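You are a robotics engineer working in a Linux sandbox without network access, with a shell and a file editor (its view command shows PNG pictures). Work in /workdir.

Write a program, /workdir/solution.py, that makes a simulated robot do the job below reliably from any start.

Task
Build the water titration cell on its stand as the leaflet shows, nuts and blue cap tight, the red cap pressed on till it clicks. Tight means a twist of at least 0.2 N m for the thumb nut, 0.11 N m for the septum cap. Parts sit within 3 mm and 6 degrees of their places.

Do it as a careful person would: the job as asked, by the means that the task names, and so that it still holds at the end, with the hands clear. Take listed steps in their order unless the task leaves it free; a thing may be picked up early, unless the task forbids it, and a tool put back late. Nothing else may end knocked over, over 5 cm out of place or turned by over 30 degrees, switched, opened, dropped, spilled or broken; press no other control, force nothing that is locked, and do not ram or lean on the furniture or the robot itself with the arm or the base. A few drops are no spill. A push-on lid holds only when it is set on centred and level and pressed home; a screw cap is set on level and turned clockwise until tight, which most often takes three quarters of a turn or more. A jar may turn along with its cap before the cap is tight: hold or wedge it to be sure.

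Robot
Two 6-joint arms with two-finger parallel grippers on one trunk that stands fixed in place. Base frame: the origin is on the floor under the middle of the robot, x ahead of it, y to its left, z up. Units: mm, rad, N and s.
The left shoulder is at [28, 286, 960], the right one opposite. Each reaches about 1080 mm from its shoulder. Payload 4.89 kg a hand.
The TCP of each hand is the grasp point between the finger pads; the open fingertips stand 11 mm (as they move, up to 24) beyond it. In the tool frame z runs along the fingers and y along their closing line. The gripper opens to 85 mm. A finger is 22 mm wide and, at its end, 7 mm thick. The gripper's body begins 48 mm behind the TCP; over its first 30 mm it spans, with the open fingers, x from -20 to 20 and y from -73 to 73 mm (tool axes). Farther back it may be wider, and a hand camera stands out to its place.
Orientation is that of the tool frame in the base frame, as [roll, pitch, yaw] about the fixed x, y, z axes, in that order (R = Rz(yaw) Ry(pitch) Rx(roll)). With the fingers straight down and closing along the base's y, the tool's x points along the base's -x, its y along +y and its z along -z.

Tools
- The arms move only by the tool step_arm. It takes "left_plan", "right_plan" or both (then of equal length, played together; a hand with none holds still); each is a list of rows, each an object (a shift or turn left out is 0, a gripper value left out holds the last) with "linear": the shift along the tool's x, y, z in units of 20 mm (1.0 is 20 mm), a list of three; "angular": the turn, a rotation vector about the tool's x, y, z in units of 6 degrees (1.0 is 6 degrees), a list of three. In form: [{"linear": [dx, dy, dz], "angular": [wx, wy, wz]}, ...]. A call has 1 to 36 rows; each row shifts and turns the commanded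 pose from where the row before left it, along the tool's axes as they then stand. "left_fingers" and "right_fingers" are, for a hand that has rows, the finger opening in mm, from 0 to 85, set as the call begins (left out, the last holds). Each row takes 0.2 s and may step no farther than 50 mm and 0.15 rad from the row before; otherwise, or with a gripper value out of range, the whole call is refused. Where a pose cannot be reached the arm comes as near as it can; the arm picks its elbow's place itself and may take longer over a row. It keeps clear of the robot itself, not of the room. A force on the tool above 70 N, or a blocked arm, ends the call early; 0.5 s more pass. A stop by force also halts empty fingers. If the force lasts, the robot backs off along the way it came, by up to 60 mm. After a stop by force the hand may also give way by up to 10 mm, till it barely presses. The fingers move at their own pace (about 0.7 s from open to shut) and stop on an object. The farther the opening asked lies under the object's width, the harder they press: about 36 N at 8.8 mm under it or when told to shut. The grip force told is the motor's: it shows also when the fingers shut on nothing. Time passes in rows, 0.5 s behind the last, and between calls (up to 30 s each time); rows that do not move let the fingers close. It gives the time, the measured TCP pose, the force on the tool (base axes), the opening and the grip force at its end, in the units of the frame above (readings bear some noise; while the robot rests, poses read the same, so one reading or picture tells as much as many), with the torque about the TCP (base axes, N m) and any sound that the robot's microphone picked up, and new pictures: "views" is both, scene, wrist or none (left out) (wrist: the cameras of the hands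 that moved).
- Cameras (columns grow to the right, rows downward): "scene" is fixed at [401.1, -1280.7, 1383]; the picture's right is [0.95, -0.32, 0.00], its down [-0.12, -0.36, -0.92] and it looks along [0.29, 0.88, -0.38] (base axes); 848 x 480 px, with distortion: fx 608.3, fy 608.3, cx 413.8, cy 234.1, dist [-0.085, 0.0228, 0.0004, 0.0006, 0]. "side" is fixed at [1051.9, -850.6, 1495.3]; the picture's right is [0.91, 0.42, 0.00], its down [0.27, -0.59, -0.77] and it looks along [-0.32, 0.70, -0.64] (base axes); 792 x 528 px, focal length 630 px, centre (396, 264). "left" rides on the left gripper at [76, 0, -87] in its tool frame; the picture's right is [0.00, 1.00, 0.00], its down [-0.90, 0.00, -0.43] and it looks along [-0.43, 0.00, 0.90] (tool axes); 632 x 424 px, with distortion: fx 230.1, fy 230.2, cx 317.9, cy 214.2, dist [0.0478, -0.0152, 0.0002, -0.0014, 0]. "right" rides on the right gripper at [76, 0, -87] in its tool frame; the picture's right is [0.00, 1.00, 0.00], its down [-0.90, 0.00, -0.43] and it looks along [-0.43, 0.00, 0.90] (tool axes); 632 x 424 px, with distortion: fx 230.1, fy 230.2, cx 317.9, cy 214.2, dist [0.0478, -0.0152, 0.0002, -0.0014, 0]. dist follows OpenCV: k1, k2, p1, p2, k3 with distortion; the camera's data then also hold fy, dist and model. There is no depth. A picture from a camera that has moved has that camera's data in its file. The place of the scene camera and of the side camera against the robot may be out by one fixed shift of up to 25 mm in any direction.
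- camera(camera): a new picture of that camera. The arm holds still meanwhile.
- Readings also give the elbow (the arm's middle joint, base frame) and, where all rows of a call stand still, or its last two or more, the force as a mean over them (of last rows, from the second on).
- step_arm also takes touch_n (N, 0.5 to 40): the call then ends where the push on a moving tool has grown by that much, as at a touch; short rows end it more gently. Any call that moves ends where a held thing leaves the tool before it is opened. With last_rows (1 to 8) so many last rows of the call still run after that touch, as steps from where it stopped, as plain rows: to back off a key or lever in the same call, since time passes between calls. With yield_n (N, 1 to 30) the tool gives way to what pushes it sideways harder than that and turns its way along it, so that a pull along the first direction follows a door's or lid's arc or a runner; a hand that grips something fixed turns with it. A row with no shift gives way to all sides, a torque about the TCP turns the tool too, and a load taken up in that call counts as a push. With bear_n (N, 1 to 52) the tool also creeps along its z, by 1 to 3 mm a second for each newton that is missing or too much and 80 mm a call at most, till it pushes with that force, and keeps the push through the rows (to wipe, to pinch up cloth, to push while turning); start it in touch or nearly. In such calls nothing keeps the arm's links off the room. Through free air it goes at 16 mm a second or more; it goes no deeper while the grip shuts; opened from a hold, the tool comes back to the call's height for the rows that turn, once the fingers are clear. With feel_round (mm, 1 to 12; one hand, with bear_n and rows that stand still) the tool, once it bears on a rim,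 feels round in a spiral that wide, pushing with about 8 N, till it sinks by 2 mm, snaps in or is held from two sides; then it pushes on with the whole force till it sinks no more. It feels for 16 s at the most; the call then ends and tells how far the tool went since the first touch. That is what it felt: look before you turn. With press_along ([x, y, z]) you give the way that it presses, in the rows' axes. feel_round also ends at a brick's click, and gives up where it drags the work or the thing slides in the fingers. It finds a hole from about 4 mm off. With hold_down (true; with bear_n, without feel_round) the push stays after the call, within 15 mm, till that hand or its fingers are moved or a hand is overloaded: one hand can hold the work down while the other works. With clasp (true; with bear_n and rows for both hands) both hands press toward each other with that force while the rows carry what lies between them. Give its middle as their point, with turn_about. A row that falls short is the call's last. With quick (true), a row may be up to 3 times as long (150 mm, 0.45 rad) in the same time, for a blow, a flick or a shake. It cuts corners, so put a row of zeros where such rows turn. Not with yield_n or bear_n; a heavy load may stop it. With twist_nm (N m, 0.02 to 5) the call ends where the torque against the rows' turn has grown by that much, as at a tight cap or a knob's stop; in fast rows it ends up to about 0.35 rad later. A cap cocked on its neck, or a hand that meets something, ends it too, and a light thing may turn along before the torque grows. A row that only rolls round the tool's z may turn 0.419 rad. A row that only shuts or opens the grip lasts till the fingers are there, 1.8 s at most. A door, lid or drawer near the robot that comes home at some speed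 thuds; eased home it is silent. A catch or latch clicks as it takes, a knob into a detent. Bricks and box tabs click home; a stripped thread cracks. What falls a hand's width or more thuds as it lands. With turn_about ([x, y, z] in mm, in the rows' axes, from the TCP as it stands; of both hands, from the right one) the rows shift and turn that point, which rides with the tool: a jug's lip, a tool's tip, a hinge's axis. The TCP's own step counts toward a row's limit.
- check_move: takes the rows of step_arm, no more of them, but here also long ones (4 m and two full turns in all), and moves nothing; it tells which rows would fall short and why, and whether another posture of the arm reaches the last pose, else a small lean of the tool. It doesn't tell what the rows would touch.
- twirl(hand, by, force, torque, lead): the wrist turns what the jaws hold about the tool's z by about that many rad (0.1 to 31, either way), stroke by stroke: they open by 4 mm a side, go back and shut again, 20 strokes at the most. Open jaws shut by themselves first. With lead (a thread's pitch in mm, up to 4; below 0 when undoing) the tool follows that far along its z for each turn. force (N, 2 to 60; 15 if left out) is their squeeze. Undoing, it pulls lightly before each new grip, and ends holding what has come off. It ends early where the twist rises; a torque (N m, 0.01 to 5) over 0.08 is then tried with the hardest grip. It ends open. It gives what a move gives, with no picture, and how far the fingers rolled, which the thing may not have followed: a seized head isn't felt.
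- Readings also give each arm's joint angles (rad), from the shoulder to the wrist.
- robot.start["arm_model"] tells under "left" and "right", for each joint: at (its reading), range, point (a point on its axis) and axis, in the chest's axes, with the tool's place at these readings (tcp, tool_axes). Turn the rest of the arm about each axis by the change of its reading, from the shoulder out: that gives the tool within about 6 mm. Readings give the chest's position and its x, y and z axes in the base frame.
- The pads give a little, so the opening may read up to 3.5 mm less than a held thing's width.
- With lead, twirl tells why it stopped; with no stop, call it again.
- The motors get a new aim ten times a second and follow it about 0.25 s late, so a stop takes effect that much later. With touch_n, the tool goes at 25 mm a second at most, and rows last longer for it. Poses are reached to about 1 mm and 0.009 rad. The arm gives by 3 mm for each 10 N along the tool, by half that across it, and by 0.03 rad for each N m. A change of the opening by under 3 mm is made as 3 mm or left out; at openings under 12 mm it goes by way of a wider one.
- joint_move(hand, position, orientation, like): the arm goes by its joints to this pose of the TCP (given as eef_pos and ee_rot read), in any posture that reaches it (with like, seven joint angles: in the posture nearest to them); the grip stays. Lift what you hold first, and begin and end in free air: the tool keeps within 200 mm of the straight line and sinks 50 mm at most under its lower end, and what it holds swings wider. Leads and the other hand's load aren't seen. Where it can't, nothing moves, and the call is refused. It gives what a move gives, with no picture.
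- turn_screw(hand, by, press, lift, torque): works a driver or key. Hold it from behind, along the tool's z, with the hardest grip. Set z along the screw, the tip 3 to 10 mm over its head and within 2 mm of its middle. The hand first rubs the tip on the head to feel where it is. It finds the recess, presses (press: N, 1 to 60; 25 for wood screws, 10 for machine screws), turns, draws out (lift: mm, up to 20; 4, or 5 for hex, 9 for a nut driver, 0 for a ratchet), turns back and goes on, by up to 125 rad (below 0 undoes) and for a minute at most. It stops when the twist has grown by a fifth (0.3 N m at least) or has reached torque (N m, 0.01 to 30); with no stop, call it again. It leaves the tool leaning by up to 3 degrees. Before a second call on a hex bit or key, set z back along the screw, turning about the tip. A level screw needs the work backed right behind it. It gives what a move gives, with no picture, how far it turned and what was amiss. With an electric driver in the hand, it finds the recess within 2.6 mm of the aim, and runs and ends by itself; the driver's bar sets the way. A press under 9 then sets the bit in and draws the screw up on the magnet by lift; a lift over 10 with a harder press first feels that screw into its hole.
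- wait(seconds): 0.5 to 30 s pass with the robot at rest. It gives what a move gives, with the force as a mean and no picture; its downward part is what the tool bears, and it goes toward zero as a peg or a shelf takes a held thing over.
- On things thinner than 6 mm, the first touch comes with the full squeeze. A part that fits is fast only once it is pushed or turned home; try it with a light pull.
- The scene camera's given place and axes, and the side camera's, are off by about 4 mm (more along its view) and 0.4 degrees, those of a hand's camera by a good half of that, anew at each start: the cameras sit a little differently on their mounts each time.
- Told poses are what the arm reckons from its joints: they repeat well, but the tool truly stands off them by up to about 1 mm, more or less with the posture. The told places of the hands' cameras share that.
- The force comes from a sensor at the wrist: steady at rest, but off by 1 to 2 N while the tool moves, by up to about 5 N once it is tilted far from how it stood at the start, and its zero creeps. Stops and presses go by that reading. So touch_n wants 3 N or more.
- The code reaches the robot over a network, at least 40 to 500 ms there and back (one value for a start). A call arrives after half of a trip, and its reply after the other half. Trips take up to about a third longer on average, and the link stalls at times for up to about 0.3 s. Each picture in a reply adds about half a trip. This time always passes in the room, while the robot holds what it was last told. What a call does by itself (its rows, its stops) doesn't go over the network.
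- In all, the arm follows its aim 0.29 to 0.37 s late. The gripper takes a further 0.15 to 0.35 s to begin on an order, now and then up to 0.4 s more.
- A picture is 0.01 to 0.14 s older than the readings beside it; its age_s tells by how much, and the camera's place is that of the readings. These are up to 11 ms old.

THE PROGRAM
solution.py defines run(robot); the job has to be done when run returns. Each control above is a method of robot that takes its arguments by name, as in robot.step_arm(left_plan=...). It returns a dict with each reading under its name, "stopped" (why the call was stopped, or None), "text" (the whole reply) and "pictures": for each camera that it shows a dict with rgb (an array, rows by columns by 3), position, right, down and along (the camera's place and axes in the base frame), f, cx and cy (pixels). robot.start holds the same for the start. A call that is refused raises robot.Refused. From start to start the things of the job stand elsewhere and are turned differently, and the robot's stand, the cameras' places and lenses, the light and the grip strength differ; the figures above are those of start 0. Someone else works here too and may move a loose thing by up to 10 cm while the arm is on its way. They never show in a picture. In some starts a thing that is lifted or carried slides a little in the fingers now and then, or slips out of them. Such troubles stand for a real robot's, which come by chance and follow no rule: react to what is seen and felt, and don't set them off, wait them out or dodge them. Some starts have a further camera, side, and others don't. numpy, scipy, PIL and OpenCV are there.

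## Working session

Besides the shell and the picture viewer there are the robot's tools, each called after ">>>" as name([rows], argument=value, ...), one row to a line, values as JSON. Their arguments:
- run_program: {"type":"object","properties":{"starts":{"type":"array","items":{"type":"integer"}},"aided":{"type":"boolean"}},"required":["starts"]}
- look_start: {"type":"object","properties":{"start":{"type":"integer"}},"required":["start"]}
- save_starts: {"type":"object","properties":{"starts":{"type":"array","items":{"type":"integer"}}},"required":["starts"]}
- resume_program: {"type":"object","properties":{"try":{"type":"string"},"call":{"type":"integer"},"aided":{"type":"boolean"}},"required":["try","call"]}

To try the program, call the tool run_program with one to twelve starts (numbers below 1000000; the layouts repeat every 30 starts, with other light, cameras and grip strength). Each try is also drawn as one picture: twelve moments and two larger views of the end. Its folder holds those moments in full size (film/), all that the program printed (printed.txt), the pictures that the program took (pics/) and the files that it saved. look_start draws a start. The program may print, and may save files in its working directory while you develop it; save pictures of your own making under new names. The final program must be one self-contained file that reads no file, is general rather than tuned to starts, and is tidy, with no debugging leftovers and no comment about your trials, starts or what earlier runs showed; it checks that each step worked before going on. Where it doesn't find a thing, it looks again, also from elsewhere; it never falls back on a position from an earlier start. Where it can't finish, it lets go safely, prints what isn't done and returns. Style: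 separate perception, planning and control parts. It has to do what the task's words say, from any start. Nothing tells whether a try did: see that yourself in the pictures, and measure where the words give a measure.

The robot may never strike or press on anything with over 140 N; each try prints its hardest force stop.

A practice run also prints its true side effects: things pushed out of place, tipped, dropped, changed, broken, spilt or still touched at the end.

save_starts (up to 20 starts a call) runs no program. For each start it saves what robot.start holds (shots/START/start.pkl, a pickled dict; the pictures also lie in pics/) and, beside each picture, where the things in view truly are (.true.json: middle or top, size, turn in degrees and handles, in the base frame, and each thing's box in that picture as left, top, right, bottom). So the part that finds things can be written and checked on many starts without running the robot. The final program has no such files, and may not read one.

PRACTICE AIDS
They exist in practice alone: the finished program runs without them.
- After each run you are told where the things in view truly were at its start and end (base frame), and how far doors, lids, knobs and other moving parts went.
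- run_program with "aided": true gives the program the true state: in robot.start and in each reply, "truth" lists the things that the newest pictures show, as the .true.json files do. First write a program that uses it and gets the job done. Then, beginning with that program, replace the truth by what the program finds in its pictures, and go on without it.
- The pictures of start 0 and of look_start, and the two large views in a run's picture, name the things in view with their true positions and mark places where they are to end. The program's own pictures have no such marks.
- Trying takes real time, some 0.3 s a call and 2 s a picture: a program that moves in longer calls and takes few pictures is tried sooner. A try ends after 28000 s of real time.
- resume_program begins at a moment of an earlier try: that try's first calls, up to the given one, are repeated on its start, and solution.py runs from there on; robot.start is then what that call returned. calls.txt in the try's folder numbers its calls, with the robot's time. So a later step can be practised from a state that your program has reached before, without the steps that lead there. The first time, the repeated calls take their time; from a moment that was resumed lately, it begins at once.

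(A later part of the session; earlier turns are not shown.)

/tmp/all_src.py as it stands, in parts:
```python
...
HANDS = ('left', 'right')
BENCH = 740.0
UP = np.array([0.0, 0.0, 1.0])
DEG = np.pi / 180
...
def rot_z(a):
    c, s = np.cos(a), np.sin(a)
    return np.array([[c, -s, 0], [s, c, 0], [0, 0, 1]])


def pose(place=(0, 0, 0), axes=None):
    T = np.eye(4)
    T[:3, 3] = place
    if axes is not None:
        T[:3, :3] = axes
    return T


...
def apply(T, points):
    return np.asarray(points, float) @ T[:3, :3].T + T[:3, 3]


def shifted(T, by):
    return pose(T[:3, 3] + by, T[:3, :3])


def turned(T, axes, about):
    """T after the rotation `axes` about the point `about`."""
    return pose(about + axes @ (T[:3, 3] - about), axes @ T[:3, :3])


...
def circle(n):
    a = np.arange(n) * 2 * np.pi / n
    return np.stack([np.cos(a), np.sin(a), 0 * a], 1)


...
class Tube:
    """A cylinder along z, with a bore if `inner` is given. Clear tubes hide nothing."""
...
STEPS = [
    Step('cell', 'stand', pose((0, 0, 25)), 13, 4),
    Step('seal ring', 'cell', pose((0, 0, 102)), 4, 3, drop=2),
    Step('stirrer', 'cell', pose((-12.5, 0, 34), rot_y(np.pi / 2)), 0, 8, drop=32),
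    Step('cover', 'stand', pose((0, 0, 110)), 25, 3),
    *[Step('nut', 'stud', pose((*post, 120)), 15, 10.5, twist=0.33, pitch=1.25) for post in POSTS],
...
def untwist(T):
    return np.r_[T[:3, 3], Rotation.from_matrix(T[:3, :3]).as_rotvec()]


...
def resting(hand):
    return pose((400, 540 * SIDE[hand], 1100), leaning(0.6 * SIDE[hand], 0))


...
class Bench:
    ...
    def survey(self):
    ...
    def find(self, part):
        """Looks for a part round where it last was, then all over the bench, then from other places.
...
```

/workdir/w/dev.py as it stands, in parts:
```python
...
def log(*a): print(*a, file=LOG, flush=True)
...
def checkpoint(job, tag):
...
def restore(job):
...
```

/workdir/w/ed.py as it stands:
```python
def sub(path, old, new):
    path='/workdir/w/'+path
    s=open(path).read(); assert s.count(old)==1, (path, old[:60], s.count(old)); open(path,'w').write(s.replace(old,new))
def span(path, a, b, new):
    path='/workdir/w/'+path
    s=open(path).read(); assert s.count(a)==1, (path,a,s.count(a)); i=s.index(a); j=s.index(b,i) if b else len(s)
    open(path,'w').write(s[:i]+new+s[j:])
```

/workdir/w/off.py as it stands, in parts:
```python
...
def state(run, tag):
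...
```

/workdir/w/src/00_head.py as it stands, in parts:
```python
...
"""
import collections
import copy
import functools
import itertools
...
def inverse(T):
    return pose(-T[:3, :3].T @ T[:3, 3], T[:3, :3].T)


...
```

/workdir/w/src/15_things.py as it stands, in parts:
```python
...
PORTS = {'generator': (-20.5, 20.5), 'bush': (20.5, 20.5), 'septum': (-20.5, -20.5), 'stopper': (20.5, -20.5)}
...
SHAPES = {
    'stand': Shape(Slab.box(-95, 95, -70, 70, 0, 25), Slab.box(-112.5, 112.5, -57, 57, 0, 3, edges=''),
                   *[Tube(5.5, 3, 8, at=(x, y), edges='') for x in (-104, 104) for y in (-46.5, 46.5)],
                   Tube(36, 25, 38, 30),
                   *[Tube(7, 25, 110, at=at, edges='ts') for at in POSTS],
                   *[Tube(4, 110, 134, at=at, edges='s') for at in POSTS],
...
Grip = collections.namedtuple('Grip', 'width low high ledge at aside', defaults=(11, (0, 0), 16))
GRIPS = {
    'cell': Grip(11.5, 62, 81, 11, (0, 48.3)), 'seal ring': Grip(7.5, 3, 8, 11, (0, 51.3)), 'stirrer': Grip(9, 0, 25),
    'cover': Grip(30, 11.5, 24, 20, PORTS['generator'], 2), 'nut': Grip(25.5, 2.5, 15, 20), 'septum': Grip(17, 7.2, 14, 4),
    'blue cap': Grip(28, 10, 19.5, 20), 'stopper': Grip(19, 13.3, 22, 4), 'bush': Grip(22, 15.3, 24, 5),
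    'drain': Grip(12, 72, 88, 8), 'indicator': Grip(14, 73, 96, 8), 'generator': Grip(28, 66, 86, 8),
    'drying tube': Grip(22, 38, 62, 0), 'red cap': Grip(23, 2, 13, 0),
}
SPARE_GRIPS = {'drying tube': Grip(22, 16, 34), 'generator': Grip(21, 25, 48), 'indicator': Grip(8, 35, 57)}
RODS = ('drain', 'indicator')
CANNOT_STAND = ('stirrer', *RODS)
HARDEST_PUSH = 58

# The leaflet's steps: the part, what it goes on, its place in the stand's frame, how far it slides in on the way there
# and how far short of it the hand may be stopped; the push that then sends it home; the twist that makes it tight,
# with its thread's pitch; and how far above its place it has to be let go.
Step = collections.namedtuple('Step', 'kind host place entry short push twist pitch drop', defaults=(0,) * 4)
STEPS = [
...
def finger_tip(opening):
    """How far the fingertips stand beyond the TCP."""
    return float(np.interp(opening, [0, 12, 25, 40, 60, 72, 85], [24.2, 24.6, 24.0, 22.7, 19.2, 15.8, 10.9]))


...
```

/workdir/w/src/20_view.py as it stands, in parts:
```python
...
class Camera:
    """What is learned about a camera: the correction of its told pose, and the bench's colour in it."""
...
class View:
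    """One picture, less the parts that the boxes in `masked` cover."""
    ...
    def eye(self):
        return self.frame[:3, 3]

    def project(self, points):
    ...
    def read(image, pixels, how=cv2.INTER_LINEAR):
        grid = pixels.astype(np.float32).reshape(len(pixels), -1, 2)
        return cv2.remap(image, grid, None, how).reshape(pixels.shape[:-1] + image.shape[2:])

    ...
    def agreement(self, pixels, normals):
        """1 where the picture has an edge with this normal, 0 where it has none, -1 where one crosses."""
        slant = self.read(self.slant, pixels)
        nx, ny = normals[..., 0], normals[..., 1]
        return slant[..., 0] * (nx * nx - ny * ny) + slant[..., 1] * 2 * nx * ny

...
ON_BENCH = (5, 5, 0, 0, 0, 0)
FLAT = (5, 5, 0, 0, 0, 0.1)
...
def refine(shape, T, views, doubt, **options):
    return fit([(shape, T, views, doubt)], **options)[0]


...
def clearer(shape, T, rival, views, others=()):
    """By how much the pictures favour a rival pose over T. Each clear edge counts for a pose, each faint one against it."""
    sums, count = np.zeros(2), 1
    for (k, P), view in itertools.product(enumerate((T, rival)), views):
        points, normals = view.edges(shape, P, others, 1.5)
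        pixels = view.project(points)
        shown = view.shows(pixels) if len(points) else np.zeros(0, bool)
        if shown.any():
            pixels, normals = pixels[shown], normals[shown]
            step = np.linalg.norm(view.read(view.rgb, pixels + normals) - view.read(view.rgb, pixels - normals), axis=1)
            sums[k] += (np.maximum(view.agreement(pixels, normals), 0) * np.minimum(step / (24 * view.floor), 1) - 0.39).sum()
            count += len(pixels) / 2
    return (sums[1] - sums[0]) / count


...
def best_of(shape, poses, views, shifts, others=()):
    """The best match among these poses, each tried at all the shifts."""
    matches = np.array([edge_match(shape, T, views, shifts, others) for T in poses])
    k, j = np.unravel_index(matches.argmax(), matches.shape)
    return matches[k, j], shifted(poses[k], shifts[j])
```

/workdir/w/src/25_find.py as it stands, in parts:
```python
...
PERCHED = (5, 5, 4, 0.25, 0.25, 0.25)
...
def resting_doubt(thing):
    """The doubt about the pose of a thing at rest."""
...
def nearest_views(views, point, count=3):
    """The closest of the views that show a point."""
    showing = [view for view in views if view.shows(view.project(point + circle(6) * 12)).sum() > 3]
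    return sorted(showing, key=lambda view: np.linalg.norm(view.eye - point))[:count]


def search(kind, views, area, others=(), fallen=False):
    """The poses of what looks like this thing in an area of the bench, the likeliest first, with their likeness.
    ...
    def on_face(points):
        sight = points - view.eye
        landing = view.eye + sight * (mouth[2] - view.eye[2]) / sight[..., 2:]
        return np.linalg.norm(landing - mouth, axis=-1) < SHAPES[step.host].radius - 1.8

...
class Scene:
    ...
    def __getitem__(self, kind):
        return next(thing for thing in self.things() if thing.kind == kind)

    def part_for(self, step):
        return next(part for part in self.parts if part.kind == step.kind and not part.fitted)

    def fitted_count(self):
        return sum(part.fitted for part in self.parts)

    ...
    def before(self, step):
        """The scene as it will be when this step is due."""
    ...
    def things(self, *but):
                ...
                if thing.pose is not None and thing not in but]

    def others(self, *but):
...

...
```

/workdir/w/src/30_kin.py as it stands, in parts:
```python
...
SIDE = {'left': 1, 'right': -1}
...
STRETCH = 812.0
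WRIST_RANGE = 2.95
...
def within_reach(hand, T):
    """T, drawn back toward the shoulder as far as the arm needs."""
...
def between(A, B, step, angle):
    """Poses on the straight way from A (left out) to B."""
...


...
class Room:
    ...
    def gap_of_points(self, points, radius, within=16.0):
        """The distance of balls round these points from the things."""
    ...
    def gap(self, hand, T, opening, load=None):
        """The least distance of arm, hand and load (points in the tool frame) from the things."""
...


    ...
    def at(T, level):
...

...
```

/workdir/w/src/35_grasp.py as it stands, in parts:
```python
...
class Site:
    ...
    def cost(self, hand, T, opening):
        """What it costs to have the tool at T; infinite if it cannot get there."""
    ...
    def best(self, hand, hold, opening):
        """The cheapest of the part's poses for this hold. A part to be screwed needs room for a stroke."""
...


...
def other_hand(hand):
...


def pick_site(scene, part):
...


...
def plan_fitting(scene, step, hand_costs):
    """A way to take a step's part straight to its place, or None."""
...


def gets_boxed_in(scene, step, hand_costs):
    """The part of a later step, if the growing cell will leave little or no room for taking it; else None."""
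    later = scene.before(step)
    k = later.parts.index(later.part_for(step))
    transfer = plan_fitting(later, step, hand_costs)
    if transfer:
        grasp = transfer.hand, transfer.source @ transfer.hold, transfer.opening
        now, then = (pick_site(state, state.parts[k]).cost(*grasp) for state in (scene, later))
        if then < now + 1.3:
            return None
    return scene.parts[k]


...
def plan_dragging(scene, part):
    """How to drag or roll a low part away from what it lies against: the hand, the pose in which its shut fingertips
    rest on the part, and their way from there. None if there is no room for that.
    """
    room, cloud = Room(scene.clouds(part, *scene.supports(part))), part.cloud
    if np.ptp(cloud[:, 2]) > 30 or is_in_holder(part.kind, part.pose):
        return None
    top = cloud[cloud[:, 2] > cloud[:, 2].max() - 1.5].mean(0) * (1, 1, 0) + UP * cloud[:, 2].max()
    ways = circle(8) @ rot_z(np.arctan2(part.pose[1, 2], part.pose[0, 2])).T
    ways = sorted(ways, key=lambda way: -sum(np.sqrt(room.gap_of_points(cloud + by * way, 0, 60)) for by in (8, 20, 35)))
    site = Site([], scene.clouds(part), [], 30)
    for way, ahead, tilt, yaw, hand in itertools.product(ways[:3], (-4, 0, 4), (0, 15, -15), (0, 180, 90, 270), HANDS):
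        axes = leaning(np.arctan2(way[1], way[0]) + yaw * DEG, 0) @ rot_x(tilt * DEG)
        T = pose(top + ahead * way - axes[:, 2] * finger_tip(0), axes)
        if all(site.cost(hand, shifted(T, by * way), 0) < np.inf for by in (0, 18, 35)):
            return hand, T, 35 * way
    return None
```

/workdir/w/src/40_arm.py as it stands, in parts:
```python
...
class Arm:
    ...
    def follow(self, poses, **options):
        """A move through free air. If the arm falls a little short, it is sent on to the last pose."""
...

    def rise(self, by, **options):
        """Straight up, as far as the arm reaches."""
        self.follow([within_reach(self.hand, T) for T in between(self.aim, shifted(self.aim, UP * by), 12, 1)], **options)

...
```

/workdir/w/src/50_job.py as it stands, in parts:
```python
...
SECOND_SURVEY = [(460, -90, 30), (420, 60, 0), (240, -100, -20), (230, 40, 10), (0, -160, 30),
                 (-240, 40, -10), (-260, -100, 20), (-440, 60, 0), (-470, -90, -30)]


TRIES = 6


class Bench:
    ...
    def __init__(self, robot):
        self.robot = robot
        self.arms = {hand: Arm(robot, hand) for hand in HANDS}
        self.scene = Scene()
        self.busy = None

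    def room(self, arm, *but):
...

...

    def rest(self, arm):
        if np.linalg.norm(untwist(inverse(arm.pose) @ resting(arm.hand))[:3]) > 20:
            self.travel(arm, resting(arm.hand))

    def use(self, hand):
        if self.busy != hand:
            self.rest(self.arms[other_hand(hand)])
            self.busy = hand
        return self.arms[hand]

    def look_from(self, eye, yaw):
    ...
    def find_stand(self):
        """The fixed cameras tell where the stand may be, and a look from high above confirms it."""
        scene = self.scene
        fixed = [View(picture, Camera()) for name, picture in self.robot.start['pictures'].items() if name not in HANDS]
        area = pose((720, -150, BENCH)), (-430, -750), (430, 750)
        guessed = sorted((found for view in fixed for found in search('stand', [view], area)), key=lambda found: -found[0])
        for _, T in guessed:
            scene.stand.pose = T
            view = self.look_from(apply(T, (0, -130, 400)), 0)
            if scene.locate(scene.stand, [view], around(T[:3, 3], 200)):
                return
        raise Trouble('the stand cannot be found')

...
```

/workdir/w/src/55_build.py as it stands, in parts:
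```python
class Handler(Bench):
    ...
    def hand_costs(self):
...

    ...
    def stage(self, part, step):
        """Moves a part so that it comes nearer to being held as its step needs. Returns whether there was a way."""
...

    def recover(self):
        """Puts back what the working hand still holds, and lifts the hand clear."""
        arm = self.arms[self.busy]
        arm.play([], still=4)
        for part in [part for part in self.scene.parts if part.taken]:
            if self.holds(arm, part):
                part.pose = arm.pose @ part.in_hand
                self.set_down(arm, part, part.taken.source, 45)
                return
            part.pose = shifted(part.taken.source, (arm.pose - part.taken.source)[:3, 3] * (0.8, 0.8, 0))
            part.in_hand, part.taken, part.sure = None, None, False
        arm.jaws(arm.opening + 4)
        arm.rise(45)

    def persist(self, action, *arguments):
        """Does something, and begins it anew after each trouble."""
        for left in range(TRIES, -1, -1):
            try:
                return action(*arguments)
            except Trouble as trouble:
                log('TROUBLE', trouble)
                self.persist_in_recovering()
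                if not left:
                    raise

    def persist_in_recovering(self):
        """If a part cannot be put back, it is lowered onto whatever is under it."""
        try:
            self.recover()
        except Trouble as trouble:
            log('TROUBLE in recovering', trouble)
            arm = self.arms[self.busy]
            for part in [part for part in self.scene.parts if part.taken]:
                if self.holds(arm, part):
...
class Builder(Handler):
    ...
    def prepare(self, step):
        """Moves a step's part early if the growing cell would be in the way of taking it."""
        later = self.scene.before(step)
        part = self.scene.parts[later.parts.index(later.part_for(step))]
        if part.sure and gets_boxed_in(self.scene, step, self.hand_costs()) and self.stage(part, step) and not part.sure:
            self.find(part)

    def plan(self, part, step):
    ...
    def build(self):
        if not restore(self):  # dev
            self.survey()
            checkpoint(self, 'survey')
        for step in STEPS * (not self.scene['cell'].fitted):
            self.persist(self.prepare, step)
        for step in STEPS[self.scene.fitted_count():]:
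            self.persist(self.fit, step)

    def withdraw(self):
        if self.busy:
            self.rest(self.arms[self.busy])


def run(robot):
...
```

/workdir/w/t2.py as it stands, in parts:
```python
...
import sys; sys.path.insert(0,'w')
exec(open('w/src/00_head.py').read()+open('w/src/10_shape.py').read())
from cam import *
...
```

```bash
cd /workdir && tail -c 700 w/exp14.py; grep -l "^SPOT" runs/*/log.txt; for f in $(grep -l "^SPOT" runs/*/log.txt); do echo $f; grep -E "^(DROP|RES|ROLL|END)" $f | cut -c1-140 | sort | head -40; done
```

```text
z = arm.pose[2, 3]; G0 = arm.pose; arm.rise(30)
        goal = pose((*spot[:2], z + height), leaning(bearing(hand, spot), 0))
        arm.follow(between(arm.aim, goal, 20, 0.1)); arm.settle(goal, 0.6); arm.play([], still=3); w1 = arm.opening
        before = arm.pose @ inverse(G0) @ part.pose
        arm.jaws(w1 + by); arm.play([], still=8); arm.rise(30); arm.jaws(50)
        part.pose = true(); off = (part.middle - apply(before, shape.middle)) @ arm.pose[:3, :3]
        log('DROP', 'ends' if ends else 'side', height, by, 'w', w0, w1, 'off (tool x, y)', off[:2].round(), 'turn', round((heading(part.pose @ pose(axes=rot_y(-np.pi / 2))) - heading(before @ pose(axes=rot_y(-np.pi / 2)))) / DEG))
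runs/027_start22/log.txt
runs/028_start22/log.txt
runs/027_start22/log.txt
DROP ends 40 3 w 24.9 24.9 off (tool x, y) [29. 29.] turn -12
DROP ends 40 6 w 24.9 24.9 off (tool x, y) [-1.  4.] turn 2
DROP side 32 6 w 9.3 9.3 off (tool x, y) [0. 6.] turn -3
runs/028_start22/log.txt
DROP ends 38 16 w 24.9 24.9 off (tool x, y) [  1. -32.] turn 2
DROP ends 38 6 w 24.9 24.9 off (tool x, y) [  0. -18.] turn -7
DROP ends 38 6 w 24.9 24.9 off (tool x, y) [24. 43.] turn -123
DROP side 20 6 w 9.3 9.3 off (tool x, y) [-0. 34.] turn -5
DROP side 20 6 w 9.3 9.3 off (tool x, y) [-9. -0.] turn 2
DROP side 32 20 w 9.3 9.3 off (tool x, y) [ -0. -18.] turn 129
DROP side 32 20 w 9.3 9.3 off (tool x, y) [ 2. 68.] turn 0
DROP side 32 6 w 9.3 9.3 off (tool x, y) [  2. -14.] turn 0
DROP side 32 6 w 9.3 9.3 off (tool x, y) [-9. 28.] turn -1
```

```bash
cd /workdir/w && python3 - <<'E'
from ed import *
sub('src/35_grasp.py', '''def gets_boxed_in(scene, step, hand_costs):
    """The part of a later step, if the growing cell will leave little or no room for taking it; else None."""
    later = scene.before(step)
    k = later.parts.index(later.part_for(step))
    transfer = plan_fitting(later, step, hand_costs)
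    if transfer:
        grasp = transfer.hand, transfer.source @ transfer.hold, transfer.opening
        now, then = (pick_site(state, state.parts[k]).cost(*grasp) for state in (scene, later))
        if then < now + 1.3:
            return None
    return scene.parts[k]
''', '''def gets_boxed_in(scene, part, step, hand_costs):
    """Whether the growing cell will leave little or no room for taking the part of a later step."""
    later = scene.before(step)
    transfer = plan_fitting(later, step, hand_costs)
    if transfer is None:
        return True
    grasp = transfer.hand, transfer.source @ transfer.hold, transfer.opening
    return pick_site(later, later.part_for(step)).cost(*grasp) > pick_site(scene, part).cost(*grasp) + 1.3
''')
sub('src/55_build.py', '''        if part.sure and gets_boxed_in(self.scene, step, self.hand_costs()) and self.stage(part, step) and not part.sure:
            self.find(part)
''', '''        if part.sure and gets_boxed_in(self.scene, part, step, self.hand_costs()):
            self.stage(part, step)
            if not part.sure:
                self.find(part)
''')
sub('src/55_build.py', '''        if not restore(self):  # dev
            self.survey()
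            checkpoint(self, 'survey')
        for step in STEPS * (not self.scene['cell'].fitted):
            self.persist(self.prepare, step)
        for step in STEPS[self.scene.fitted_count():]:
            self.persist(self.fit, step)
''', '''        if restore(self): return resume(self)  # dev
        self.survey()
        checkpoint(self, 'survey')
        for step in STEPS:
            self.persist(self.prepare, step)
        for step in STEPS:
            self.persist(self.fit, step)
''')
E
cat >> dev.py <<'E'
def resume(job):
    for step in STEPS * (not job.scene['cell'].fitted):
        job.persist(job.prepare, step)
    for step in STEPS[job.scene.fitted_count():]:
        job.persist(job.fit, step)
E
cat > final.sh <<'E'
#!/bin/bash
# the clean program: the sources without the dev hooks
cd /workdir
cat w/src/*.py | grep -vE '^\s*(log|log_truth|trace|keep|checkpoint)\(|# dev$' > ${1:-solution.py}
python3 -m py_compile ${1:-solution.py} && wc -l ${1:-solution.py}
E
chmod +x final.sh; ./final.sh /tmp/clean.py; awk 'length>120{print FILENAME":"FNR": "length}' src/*.py | wc -l; for f in src/*.py; do grep -nvE '^\s*(log|log_truth|trace|keep|checkpoint)\(|# dev$' $f | awk -v f=$f '{l=$0; sub(/^[0-9]+:/,"",l); if (length(l)>120) print f":"$0}'; done
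```

```text
2175 /tmp/clean.py
37
src/15_things.py:27:                  Tube(46.5, 42, 81, 43.5, clear=True, edges='ib'), Tube(54, 73, 77, 46.5, clear=True, edges='tj'), spacing=4),
src/15_things.py:37:    'stopper': Shape(Tube(6.1, 0, 12, 3, colour='purple', edges='bjs'), Tube(9.5, 12, 22, 3, colour='purple', edges='tbis')),
src/15_things.py:38:    'bush': Shape(Tube(7.6, 0, 14, 4.5, colour='black', edges='bjs'), Tube(11, 14, 24, 4.5, colour='black', edges='tbis')),
src/15_things.py:42:    'drying tube': Shape(Tube(7, 0, 16), Tube(11, 16, 62), Tube(11, 22, 55.5, 10.9, colour='tan', edges='tb', clear=True),
src/15_things.py:54:    'cover': Grip(30, 11.5, 24, 20, PORTS['generator'], 2), 'nut': Grip(25.5, 2.5, 15, 20), 'septum': Grip(17, 7.2, 14, 4),
src/15_things.py:101:    return np.array([6 * np.clip(lean / 0.05, -1, 1) + 5 * lean, 0, finger_tip(opening) - 5 + 5 * np.sqrt(1 - lean ** 2)])
src/15_things.py:119:    for x, z, half in ((0, -56, (20, 28, 8)), (0, -83, (20, 56, 20)), (0, -150, (38, 38, 50)), (-44, -102, (12, 18, 20)),
src/20_view.py:44:        self.clipped, self.glare = (np.float32(level > 250) for level in (self.rgb.max(2), cv2.erode(self.rgb.min(2), None)))
src/20_view.py:283:    """By how much the pictures favour a rival pose over T. Each clear edge counts for a pose, each faint one against it."""
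src/20_view.py:292:            sums[k] += (np.maximum(view.agreement(pixels, normals), 0) * np.minimum(step / (24 * view.floor), 1) - 0.39).sum()
src/25_find.py:4:OUTLINES = {'stand': (38, 2.5), 'holder': (30, 3), 'cover': (10, 3), 'cell': (77, 2), 'seal ring': (8, 2), 'nut': (15, 1.5)}
src/25_find.py:7:LYING_TILTS = {'stopper': (74, 90), 'bush': (76, 90), 'septum': (60, 90), 'generator': (87,), 'drain': (87,), 'indicator': (87,)}
src/25_find.py:62:    return refine(shape, best_of(shape, poses, views, shifts, others)[1], views, doubt, reaches=(3, 2, 1.5), others=others)
src/25_find.py:129:            guesses += [(poses, PERCHED if perched else doubt) for poses, doubt in guess(kind, views, area, others, perched)]
src/25_find.py:224:        shifts = np.array([x * toward + y * across for x, y in itertools.product(*(np.arange(-r, r, 0.15) for r in reach))])
src/25_find.py:227:        inner, outer = (centre + shifts[:, None] + r * normals - np.outer(back, outward) for r in (radius - 0.9, radius + 0.9))
src/25_find.py:228:        contrast = ((view.read(image, view.project(inner)) - view.read(image, view.project(outer))) * on_face(inner)).mean(1)
src/25_find.py:246:        marks.append((SHAPES['stud'], scene.stand.pose @ pose((*step.place[:2, 3], 110)), ON_BENCH, scene.others(scene.stand)))
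src/25_find.py:270:        starts, reach, doubt = [[turned(place, rot_z(a * DEG), apply(place, shape.middle)) for a in range(0, 180, 15)]], 18, FLAT
src/25_find.py:274:    tries = [best_of(shape, poses, [view], shifts[np.linalg.norm(shifts, axis=1) <= reach], others)[1] for poses in starts]
src/30_kin.py:37:    easy = (SIDE[hand] * swing > -1.0 - 0.03 * slack and span < STRETCH + slack and out > 230 - 20 * slack and abs(roll) < WRIST_RANGE + 0.03 * slack
src/30_kin.py:178:        return next((level + 12 for level in range(28, 400, 12) if room.gap(hand, at(T, level), opening, load) > 14), 400)
src/35_grasp.py:56:        if contact < 1.8 or seated and kind in RODS and abs(eye[0]) < 0.12 * eye[2]:  # a rod's head must not hide its tip
src/35_grasp.py:259:    ways = sorted(ways, key=lambda way: -sum(np.sqrt(room.gap_of_points(cloud + by * way, 0, 60)) for by in (8, 20, 35)))
src/40_arm.py:72:        self.follow([within_reach(self.hand, T) for T in between(self.aim, shifted(self.aim, UP * by), 12, 1)], **options)
src/50_job.py:51:        """A picture from about this place or, if there is no room, from higher up, by the hand that gets there more easily."""
src/50_job.py:72:        guessed = sorted((found for view in fixed for found in search('stand', [view], area)), key=lambda found: -found[0])
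src/50_job.py:136:            items = [(thing.shape, thing.pose, nearest_views(views, thing.middle, 4), resting_doubt(thing)) for thing in things]
```

```bash
cd /workdir/w && cp -r src bak/src_032a && python3 - <<'E'
from ed import *
f='src/15_things.py'
sub(f, """                  Tube(46.5, 42, 81, 43.5, clear=True, edges='ib'), Tube(54, 73, 77, 46.5, clear=True, edges='tj'), spacing=4),
""", """                  Tube(46.5, 42, 81, 43.5, clear=True, edges='ib'), Tube(54, 73, 77, 46.5, clear=True, edges='tj'),
                  spacing=4),
""")
sub(f, """edges='bjs'), Tube(9.5, 12, 22, 3, colour='purple', edges='tbis')),""", """edges='bjs'),
                     Tube(9.5, 12, 22, 3, colour='purple', edges='tbis')),""")
sub(f, """edges='bjs'), Tube(11, 14, 24, 4.5, colour='black', edges='tbis')),""", """edges='bjs'),
                  Tube(11, 14, 24, 4.5, colour='black', edges='tbis')),""")
sub(f, """Tube(11, 16, 62), Tube(11, 22, 55.5, 10.9, colour='tan', edges='tb', clear=True),
                         Tube(8.5, 62, 70)),""", """Tube(11, 16, 62),
                         Tube(11, 22, 55.5, 10.9, colour='tan', edges='tb', clear=True), Tube(8.5, 62, 70)),""")
sub(f, """    'cell': Grip(11.5, 62, 81, 11, (0, 48.3)), 'seal ring': Grip(7.5, 3, 8, 11, (0, 51.3)), 'stirrer': Grip(9, 0, 25),
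    'cover': Grip(30, 11.5, 24, 20, PORTS['generator'], 2), 'nut': Grip(25.5, 2.5, 15, 20), 'septum': Grip(17, 7.2, 14, 4),
    'blue cap': Grip(28, 10, 19.5, 20), 'stopper': Grip(19, 13.3, 22, 4), 'bush': Grip(22, 15.3, 24, 5),
    'drain': Grip(12, 72, 88, 8), 'indicator': Grip(14, 73, 96, 8), 'generator': Grip(28, 66, 86, 8),
    'drying tube': Grip(22, 38, 62, 0), 'red cap': Grip(23, 2, 13, 0),
""", """    'cell': Grip(11.5, 62, 81, 11, (0, 48.3)),
    'seal ring': Grip(7.5, 3, 8, 11, (0, 51.3)),
    'stirrer': Grip(9, 0, 25),
    'cover': Grip(30, 11.5, 24, 20, PORTS['generator'], 2),
    'nut': Grip(25.5, 2.5, 15, 20),
    'septum': Grip(17, 7.2, 14, 4),
    'blue cap': Grip(28, 10, 19.5, 20),
    'stopper': Grip(19, 13.3, 22, 4),
    'bush': Grip(22, 15.3, 24, 5),
    'drain': Grip(12, 72, 88, 8),
    'indicator': Grip(14, 73, 96, 8),
    'generator': Grip(28, 66, 86, 8),
    'drying tube': Grip(22, 38, 62, 0),
    'red cap': Grip(23, 2, 13, 0),
""")
sub(f, """    return np.array([6 * np.clip(lean / 0.05, -1, 1) + 5 * lean, 0, finger_tip(opening) - 5 + 5 * np.sqrt(1 - lean ** 2)])
""", """    corner = np.array([6 * np.clip(lean / 0.05, -1, 1), 0, finger_tip(opening) - 5])
    return corner + 5 * np.array([lean, 0, np.sqrt(1 - lean ** 2)])
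""")
sub(f, """    for x, z, half in ((0, -56, (20, 28, 8)), (0, -83, (20, 56, 20)), (0, -150, (38, 38, 50)), (-44, -102, (12, 18, 20)),
                       (85, -101, (18, 22, 17)), (53, -118, (17, 10, 13))):""", """    for x, z, half in ((0, -56, (20, 28, 8)), (0, -83, (20, 56, 20)), (0, -150, (38, 38, 50)),
                       (-44, -102, (12, 18, 20)), (85, -101, (18, 22, 17)), (53, -118, (17, 10, 13))):""")
f='src/20_view.py'
sub(f, """        self.clipped, self.glare = (np.float32(level > 250) for level in (self.rgb.max(2), cv2.erode(self.rgb.min(2), None)))
""", """        self.clipped = np.float32(self.rgb.max(2) > 250)
        self.glare = np.float32(cv2.erode(self.rgb.min(2), None) > 250)
""")
sub(f, '''"""By how much the pictures favour a rival pose over T. Each clear edge counts for a pose, each faint one against it."""''',
 '''"""By how much the pictures favour a rival pose over T. Clear edges count for a pose, faint ones against it."""''')
sub(f, """            step = np.linalg.norm(view.read(view.rgb, pixels + normals) - view.read(view.rgb, pixels - normals), axis=1)
            sums[k] += (np.maximum(view.agreement(pixels, normals), 0) * np.minimum(step / (24 * view.floor), 1) - 0.39).sum()
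""", """            step = np.linalg.norm(view.read(view.rgb, pixels + normals) - view.read(view.rgb, pixels - normals), axis=1)
            clarity = np.maximum(view.agreement(pixels, normals), 0) * np.minimum(step / (24 * view.floor), 1)
            sums[k] += (clarity - 0.39).sum()
""")
f='src/25_find.py'
sub(f, """'cell': (77, 2), 'seal ring': (8, 2), 'nut': (15, 1.5)}""", """'cell': (77, 2), 'seal ring': (8, 2),
            'nut': (15, 1.5)}""")
sub(f, """'septum': (60, 90), 'generator': (87,), 'drain': (87,), 'indicator': (87,)}""", """'septum': (60, 90),
               'generator': (87,), 'drain': (87,), 'indicator': (87,)}""")
sub(f, """    return refine(shape, best_of(shape, poses, views, shifts, others)[1], views, doubt, reaches=(3, 2, 1.5), others=others)
""", """    _, T = best_of(shape, poses, views, shifts, others)
    return refine(shape, T, views, doubt, reaches=(3, 2, 1.5), others=others)
""")
sub(f, """            guesses += [(poses, PERCHED if perched else doubt) for poses, doubt in guess(kind, views, area, others, perched)]
""", """            guesses += [(poses, PERCHED if perched else doubt)
                        for poses, doubt in guess(kind, views, area, others, perched)]
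""")
sub(f, """        shifts = np.array([x * toward + y * across for x, y in itertools.product(*(np.arange(-r, r, 0.15) for r in reach))])
""", """        grid = itertools.product(*(np.arange(-r, r, 0.15) for r in reach))
        shifts = np.array([x * toward + y * across for x, y in grid])
""")
sub(f, """        inner, outer = (centre + shifts[:, None] + r * normals - np.outer(back, outward) for r in (radius - 0.9, radius + 0.9))
        contrast = ((view.read(image, view.project(inner)) - view.read(image, view.project(outer))) * on_face(inner)).mean(1)
""", """        inner, outer = (centre + shifts[:, None] + r * normals - np.outer(back, outward)
                        for r in (radius - 0.9, radius + 0.9))
        drop = view.read(image, view.project(inner)) - view.read(image, view.project(outer))
        contrast = (drop * on_face(inner)).mean(1)
""")
sub(f, """        marks.append((SHAPES['stud'], scene.stand.pose @ pose((*step.place[:2, 3], 110)), ON_BENCH, scene.others(scene.stand)))
""", """        stud = scene.stand.pose @ pose((*step.place[:2, 3], 110))
        marks.append((SHAPES['stud'], stud, ON_BENCH, scene.others(scene.stand)))
""")
sub(f, """        starts, reach, doubt = [[turned(place, rot_z(a * DEG), apply(place, shape.middle)) for a in range(0, 180, 15)]], 18, FLAT
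""", """        starts = [[turned(place, rot_z(a * DEG), apply(place, shape.middle)) for a in range(0, 180, 15)]]
        reach, doubt = 18, FLAT
""")
sub(f, """    tries = [best_of(shape, poses, [view], shifts[np.linalg.norm(shifts, axis=1) <= reach], others)[1] for poses in starts]
""", """    shifts = shifts[np.linalg.norm(shifts, axis=1) <= reach]
    tries = [best_of(shape, poses, [view], shifts, others)[1] for poses in starts]
""")
sub(f, """        return next(thing for thing in self.things() if thing.kind == kind)
""", """        return next(part for part in self.parts if part.kind == kind)
""")
f='src/30_kin.py'
sub(f, """    easy = (SIDE[hand] * swing > -1.0 - 0.03 * slack and span < STRETCH + slack and out > 230 - 20 * slack and abs(roll) < WRIST_RANGE + 0.03 * slack
            and abs(bend - np.pi / 2) < 1.15 + 0.03 * slack and -1.75 - 0.03 * slack < pitch < 1.2 + 0.03 * slack)
""", """    play = 0.03 * slack
    easy = (span < STRETCH + slack and out > 230 - 20 * slack and SIDE[hand] * swing > -1.0 - play
            and -1.75 - play < pitch < 1.2 + play and abs(bend - np.pi / 2) < 1.15 + play
            and abs(roll) < WRIST_RANGE + play)
""")
sub(f, """        return next((level + 12 for level in range(28, 400, 12) if room.gap(hand, at(T, level), opening, load) > 14), 400)
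""", """        free = (level for level in range(28, 400, 12) if room.gap(hand, at(T, level), opening, load) > 14)
        return next(free, 388) + 12
""")
f='src/35_grasp.py'
sub(f, """        if contact < 1.8 or seated and kind in RODS and abs(eye[0]) < 0.12 * eye[2]:  # a rod's head must not hide its tip
""", """        head_hides_tip = seated and kind in RODS and abs(eye[0]) < 0.12 * eye[2]
        if contact < 1.8 or head_hides_tip:
""")
sub(f, """    ways = circle(8) @ rot_z(np.arctan2(part.pose[1, 2], part.pose[0, 2])).T
    ways = sorted(ways, key=lambda way: -sum(np.sqrt(room.gap_of_points(cloud + by * way, 0, 60)) for by in (8, 20, 35)))
""", """    ways = sorted(circle(8) @ rot_z(np.arctan2(part.pose[1, 2], part.pose[0, 2])).T,
                  key=lambda way: -sum(np.sqrt(room.gap_of_points(cloud + by * way, 0, 60)) for by in (8, 20, 35)))
""")
f='src/40_arm.py'
sub(f, """        self.follow([within_reach(self.hand, T) for T in between(self.aim, shifted(self.aim, UP * by), 12, 1)], **options)
""", """        self.follow([within_reach(self.hand, T) for T in between(self.aim, shifted(self.aim, UP * by), 12, 1)])
""")
sub(f, "    def rise(self, by, **options):", "    def rise(self, by):")
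f='src/50_job.py'
sub(f, '''"""A picture from about this place or, if there is no room, from higher up, by the hand that gets there more easily."""''',
 '''"""A picture from about this place, or from higher up if there is no room, by the hand that suits best."""''')
sub(f, '''        """The fixed cameras tell where the stand may be, and a look from high above confirms it."""
        scene = self.scene
        fixed = [View(picture, Camera()) for name, picture in self.robot.start['pictures'].items() if name not in HANDS]
        area = pose((720, -150, BENCH)), (-430, -750), (430, 750)
        guessed = sorted((found for view in fixed for found in search('stand', [view], area)), key=lambda found: -found[0])
        for _, T in guessed:
''', '''        """Looks from high above wherever the fixed cameras suggest the stand, and then all along the bench."""
        scene = self.scene
        fixed = [View(picture, Camera()) for name, picture in self.robot.start['pictures'].items() if name not in HANDS]
        area = pose((720, -150, BENCH)), (-430, -750), (430, 750)
        suggested = [found for view in fixed for found in search('stand', [view], area)]
        suggested = [T for _, T in sorted(suggested, key=lambda found: -found[0])]
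        for T in suggested + [pose((760, y, BENCH), rot_z(-np.pi / 2)) for y in (0, -280, 280, -560)]:
''')
sub(f, """            items = [(thing.shape, thing.pose, nearest_views(views, thing.middle, 4), resting_doubt(thing)) for thing in things]
""", """            items = [(thing.shape, thing.pose, nearest_views(views, thing.middle, 4), resting_doubt(thing))
                     for thing in things]
""")
sub(f, """(-470, -90, -30)]


TRIES = 6
""", """(-470, -90, -30)]
TRIES = 6
""")
E
grep -n "rise(.*=" src/*.py; grep -n "scene\['\|scene\[" src/*.py | cut -c1-150; ./final.sh /tmp/clean.py; awk 'length>120{print FNR": "length}' /tmp/clean.py
cat > unused.py <<'E'
import ast,sys,collections
src=open('/tmp/clean.py').read(); t=ast.parse(src)
loads=collections.Counter()
for n in ast.walk(t):
    if isinstance(n,ast.Name) and isinstance(n.ctx,ast.Load): loads[n.id]+=1
    if isinstance(n,ast.Attribute) and isinstance(n.ctx,ast.Load): loads[n.attr]+=1
for n in ast.walk(t):
    if isinstance(n,(ast.FunctionDef,ast.ClassDef)) and not loads[n.name] and not n.name.startswith('__'): print('def',n.name)
    if isinstance(n,ast.Attribute) and isinstance(n.ctx,ast.Store) and not loads[n.attr]: print('attr',n.attr,n.lineno)
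    if isinstance(n,ast.FunctionDef):
        L={m.id for m in ast.walk(n) if isinstance(m,ast.Name) and isinstance(m.ctx,ast.Load)}
        S={m.id for m in ast.walk(n) if isinstance(m,ast.Name) and isinstance(m.ctx,ast.Store)}|{a.arg for a in n.args.args}
        if S-L-{'_','self'}: print('local',n.name,S-L-{'_','self'})
for n in t.body:
    if isinstance(n,ast.Assign):
        for m in ast.walk(n):
            if isinstance(m,ast.Name) and isinstance(m.ctx,ast.Store) and not loads[m.id] and m.id!='_': print('global',m.id)
    if isinstance(n,(ast.Import,ast.ImportFrom)):
        for a in n.names:
            if not loads[a.asname or a.name]: print('import',a.name)
import builtins
defined=set(dir(builtins))|{m.id for m in ast.walk(t) if isinstance(m,ast.Name) and isinstance(m.ctx,ast.Store)}|{m.name for m in ast.walk(t) if isinstance(m,(ast.FunctionDef,ast.ClassDef,ast.ExceptHandler))}|{m.arg for m in ast.walk(t) if isinstance(m,ast.arg)}|{a.asname or a.name for m in t.body if isinstance(m,(ast.Import,ast.ImportFrom)) for a in m.names}
print('undefined',{m.id for m in ast.walk(t) if isinstance(m,ast.Name)}-defined)
E
python3 unused.py
```

```text
src/25_find.py:250:    base = scene['cover'] if scene['cover'].fitted else scene.stand
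src/25_find.py:256:        host = scene[step.host]
2204 /tmp/clean.py
local guesses_in_holder {'area', 'views'}
def run
local edges {'eye'}
undefined set()
```

```bash
cd /workdir/w && python3 - <<'E'
from ed import *
f='src/50_job.py'
sub(f, """        if self.busy != hand:
            self.rest(self.arms[other_hand(hand)])
            self.busy = hand
""", """        if self.busy != hand:
            self.busy = other_hand(hand)
            self.withdraw()
            self.busy = hand
""")
sub(f, """    def rest(self, arm):
        if np.linalg.norm(untwist(inverse(arm.pose) @ resting(arm.hand))[:3]) > 20:
""", """    def withdraw(self):
        \"\"\"Brings the working arm to rest.\"\"\"
        arm = self.arms[self.busy]
        if np.linalg.norm(untwist(inverse(arm.pose) @ resting(arm.hand))[:3]) > 20:
""")
sub(f, "        self.busy = None\n", "        self.busy = None  # the hand that works\n")
f='src/55_build.py'
sub(f, """
    def withdraw(self):
        if self.busy:
            self.rest(self.arms[self.busy])
""", "")
sub(f, """                log('TROUBLE', trouble)
                self.persist_in_recovering()
                if not left:
                    raise

    def persist_in_recovering(self):
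        \"\"\"If a part cannot be put back, it is lowered onto whatever is under it.\"\"\"
        try:
            self.recover()
        except Trouble as trouble:
            log('TROUBLE in recovering', trouble)
""", """                log('TROUBLE', trouble)
                self.clear_hand()
                if not left:
                    raise
                print(f'Trying again, as {trouble}.')

    def clear_hand(self):
        \"\"\"Empties and lifts the working hand. A part that cannot be put back is lowered onto whatever is under it.\"\"\"
        try:
            self.put_back()
        except Trouble:
            log('TROUBLE in recovering')
""")
sub(f, "    def recover(self):", "    def put_back(self):")
sub(f, """        self.survey()
        checkpoint(self, 'survey')
        for step in STEPS:
            self.persist(self.prepare, step)
""", """        self.persist(self.survey)
        checkpoint(self, 'survey')
        for step in STEPS:
            with contextlib.suppress(Trouble):
                self.persist(self.prepare, step)
""")
sub('src/00_head.py', "import collections\n", "import collections\nimport contextlib\n")
E
grep -n "self.rest\|persist_in\|recover" src/*.py; ./final.sh /tmp/clean.py; python3 unused.py; awk 'length>120{print FNR": "length}' /tmp/clean.py; sed -n '/^class Builder/,$p' /tmp/clean.py | tail -75
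```

```text
src/55_build.py:133:            log('TROUBLE in recovering')
2206 /tmp/clean.py
local guesses_in_holder {'views', 'area'}
def run
local edges {'eye'}
undefined set()

    def press(self, arm, part, place, force):
        """Feels for the part's top with the fingertips, and presses on it till it is home or harder does not help."""
        opening, axes = 6 * (part.kind == 'generator'), arm.aim[:3, :3]
        goal = pose(apply(place, UP * part.shape.height) - axes @ lowest_tip(axes), axes)
        arm.jaws(opening)
        arm.settle(shifted(goal, UP * (arm.pose[2, 3] - goal[2, 3])), 1.0)
        zero = arm.force
        arm.lower(goal[2, 3] - 5, 2.5)
        if force:
            arm.push(force, zero, goal[2, 3] - 4)
            if arm.pose[2, 3] - goal[2, 3] > 1.2 or part.kind == 'red cap' and not arm.clicked:
                arm.push(HARDEST_PUSH, zero, goal[2, 3] - 4)
        height = arm.pose[2, 3] - goal[2, 3]
        arm.ease(zero)
        arm.rise(30)
        part.pose = shifted(place, UP * height)
        if abs(height) > 3 or part.kind == 'red cap' and not arm.clicked:
            raise Trouble(f'the {part.kind} is not home')

    def check_by_sight(self, arm, part, place):
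        """Looks at a part that was let go. The stirrer shows faintly in the glass, so it is looked for outside too."""
        arm.jaws(50)
        view = arm.look()
        part.pose, match = find_at(self.scene, part, place, view)
        off = part.middle - apply(place, part.shape.middle)
        if part.kind == 'stirrer':
            astray = match < 0.1 and self.scene.locate(part, [view], around(place[:3, 3], 200), 0.5)
        else:
            astray = match < 0.07 or np.linalg.norm(off) > 4.5 or off[2] > 1.5
        if astray:
            raise Trouble(f'the {part.kind} is not in its place')

    def fit(self, step):
        part = self.scene.part_for(step)
        transfer = self.plan(part, step)
        if step.twist and apart(transfer.source, transfer.target) < 3 and self.scene.supports(part):
            arm = self.grip(part, transfer)
            place = shifted(part.pose, UP * (transfer.target - part.pose)[2, 3])
        else:
            arm = self.pick(part, transfer)
            self.travel(arm, shifted(transfer.target @ inverse(part.in_hand), UP * hover_height(step)), part=part)
            self.check_grip(arm, part)
            arm.clicked = False
            place = (self.enter_rod if part.kind in RODS else self.enter)(arm, part, step)
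        try:
            if step.twist:
                self.screw(arm, part, step, place)
        finally:
            self.let_go(arm, part, 70 if part.kind == 'stirrer' else 45)
            part.sure = True
        if step.push or step.twist:
            self.press(arm, part, place, step.push)
        else:
            self.check_by_sight(arm, part, place)
        part.pose, part.fitted = nearest_spin(part.kind, self.scene.place_of(step), place), True

    def build(self):
        self.persist(self.survey)
        for step in STEPS:
            with contextlib.suppress(Trouble):
                self.persist(self.prepare, step)
        for step in STEPS:
            self.persist(self.fit, step)


def run(robot):
    job = Builder(robot)
    for action in (job.build, job.withdraw):
        try:
            action()
        except Trouble as trouble:
            print(f'Stopped: {trouble}.')
    missing = [step.kind for step in STEPS[job.scene.fitted_count():]]
    print('Not done: ' + ', '.join(missing) + '.' if missing else 'The cell is built.')
```

```bash
cd /workdir/w && ./final.sh && cp ../solution.py clean_032.py && cp -r src bak/src_032
```

```text
2206 solution.py
```

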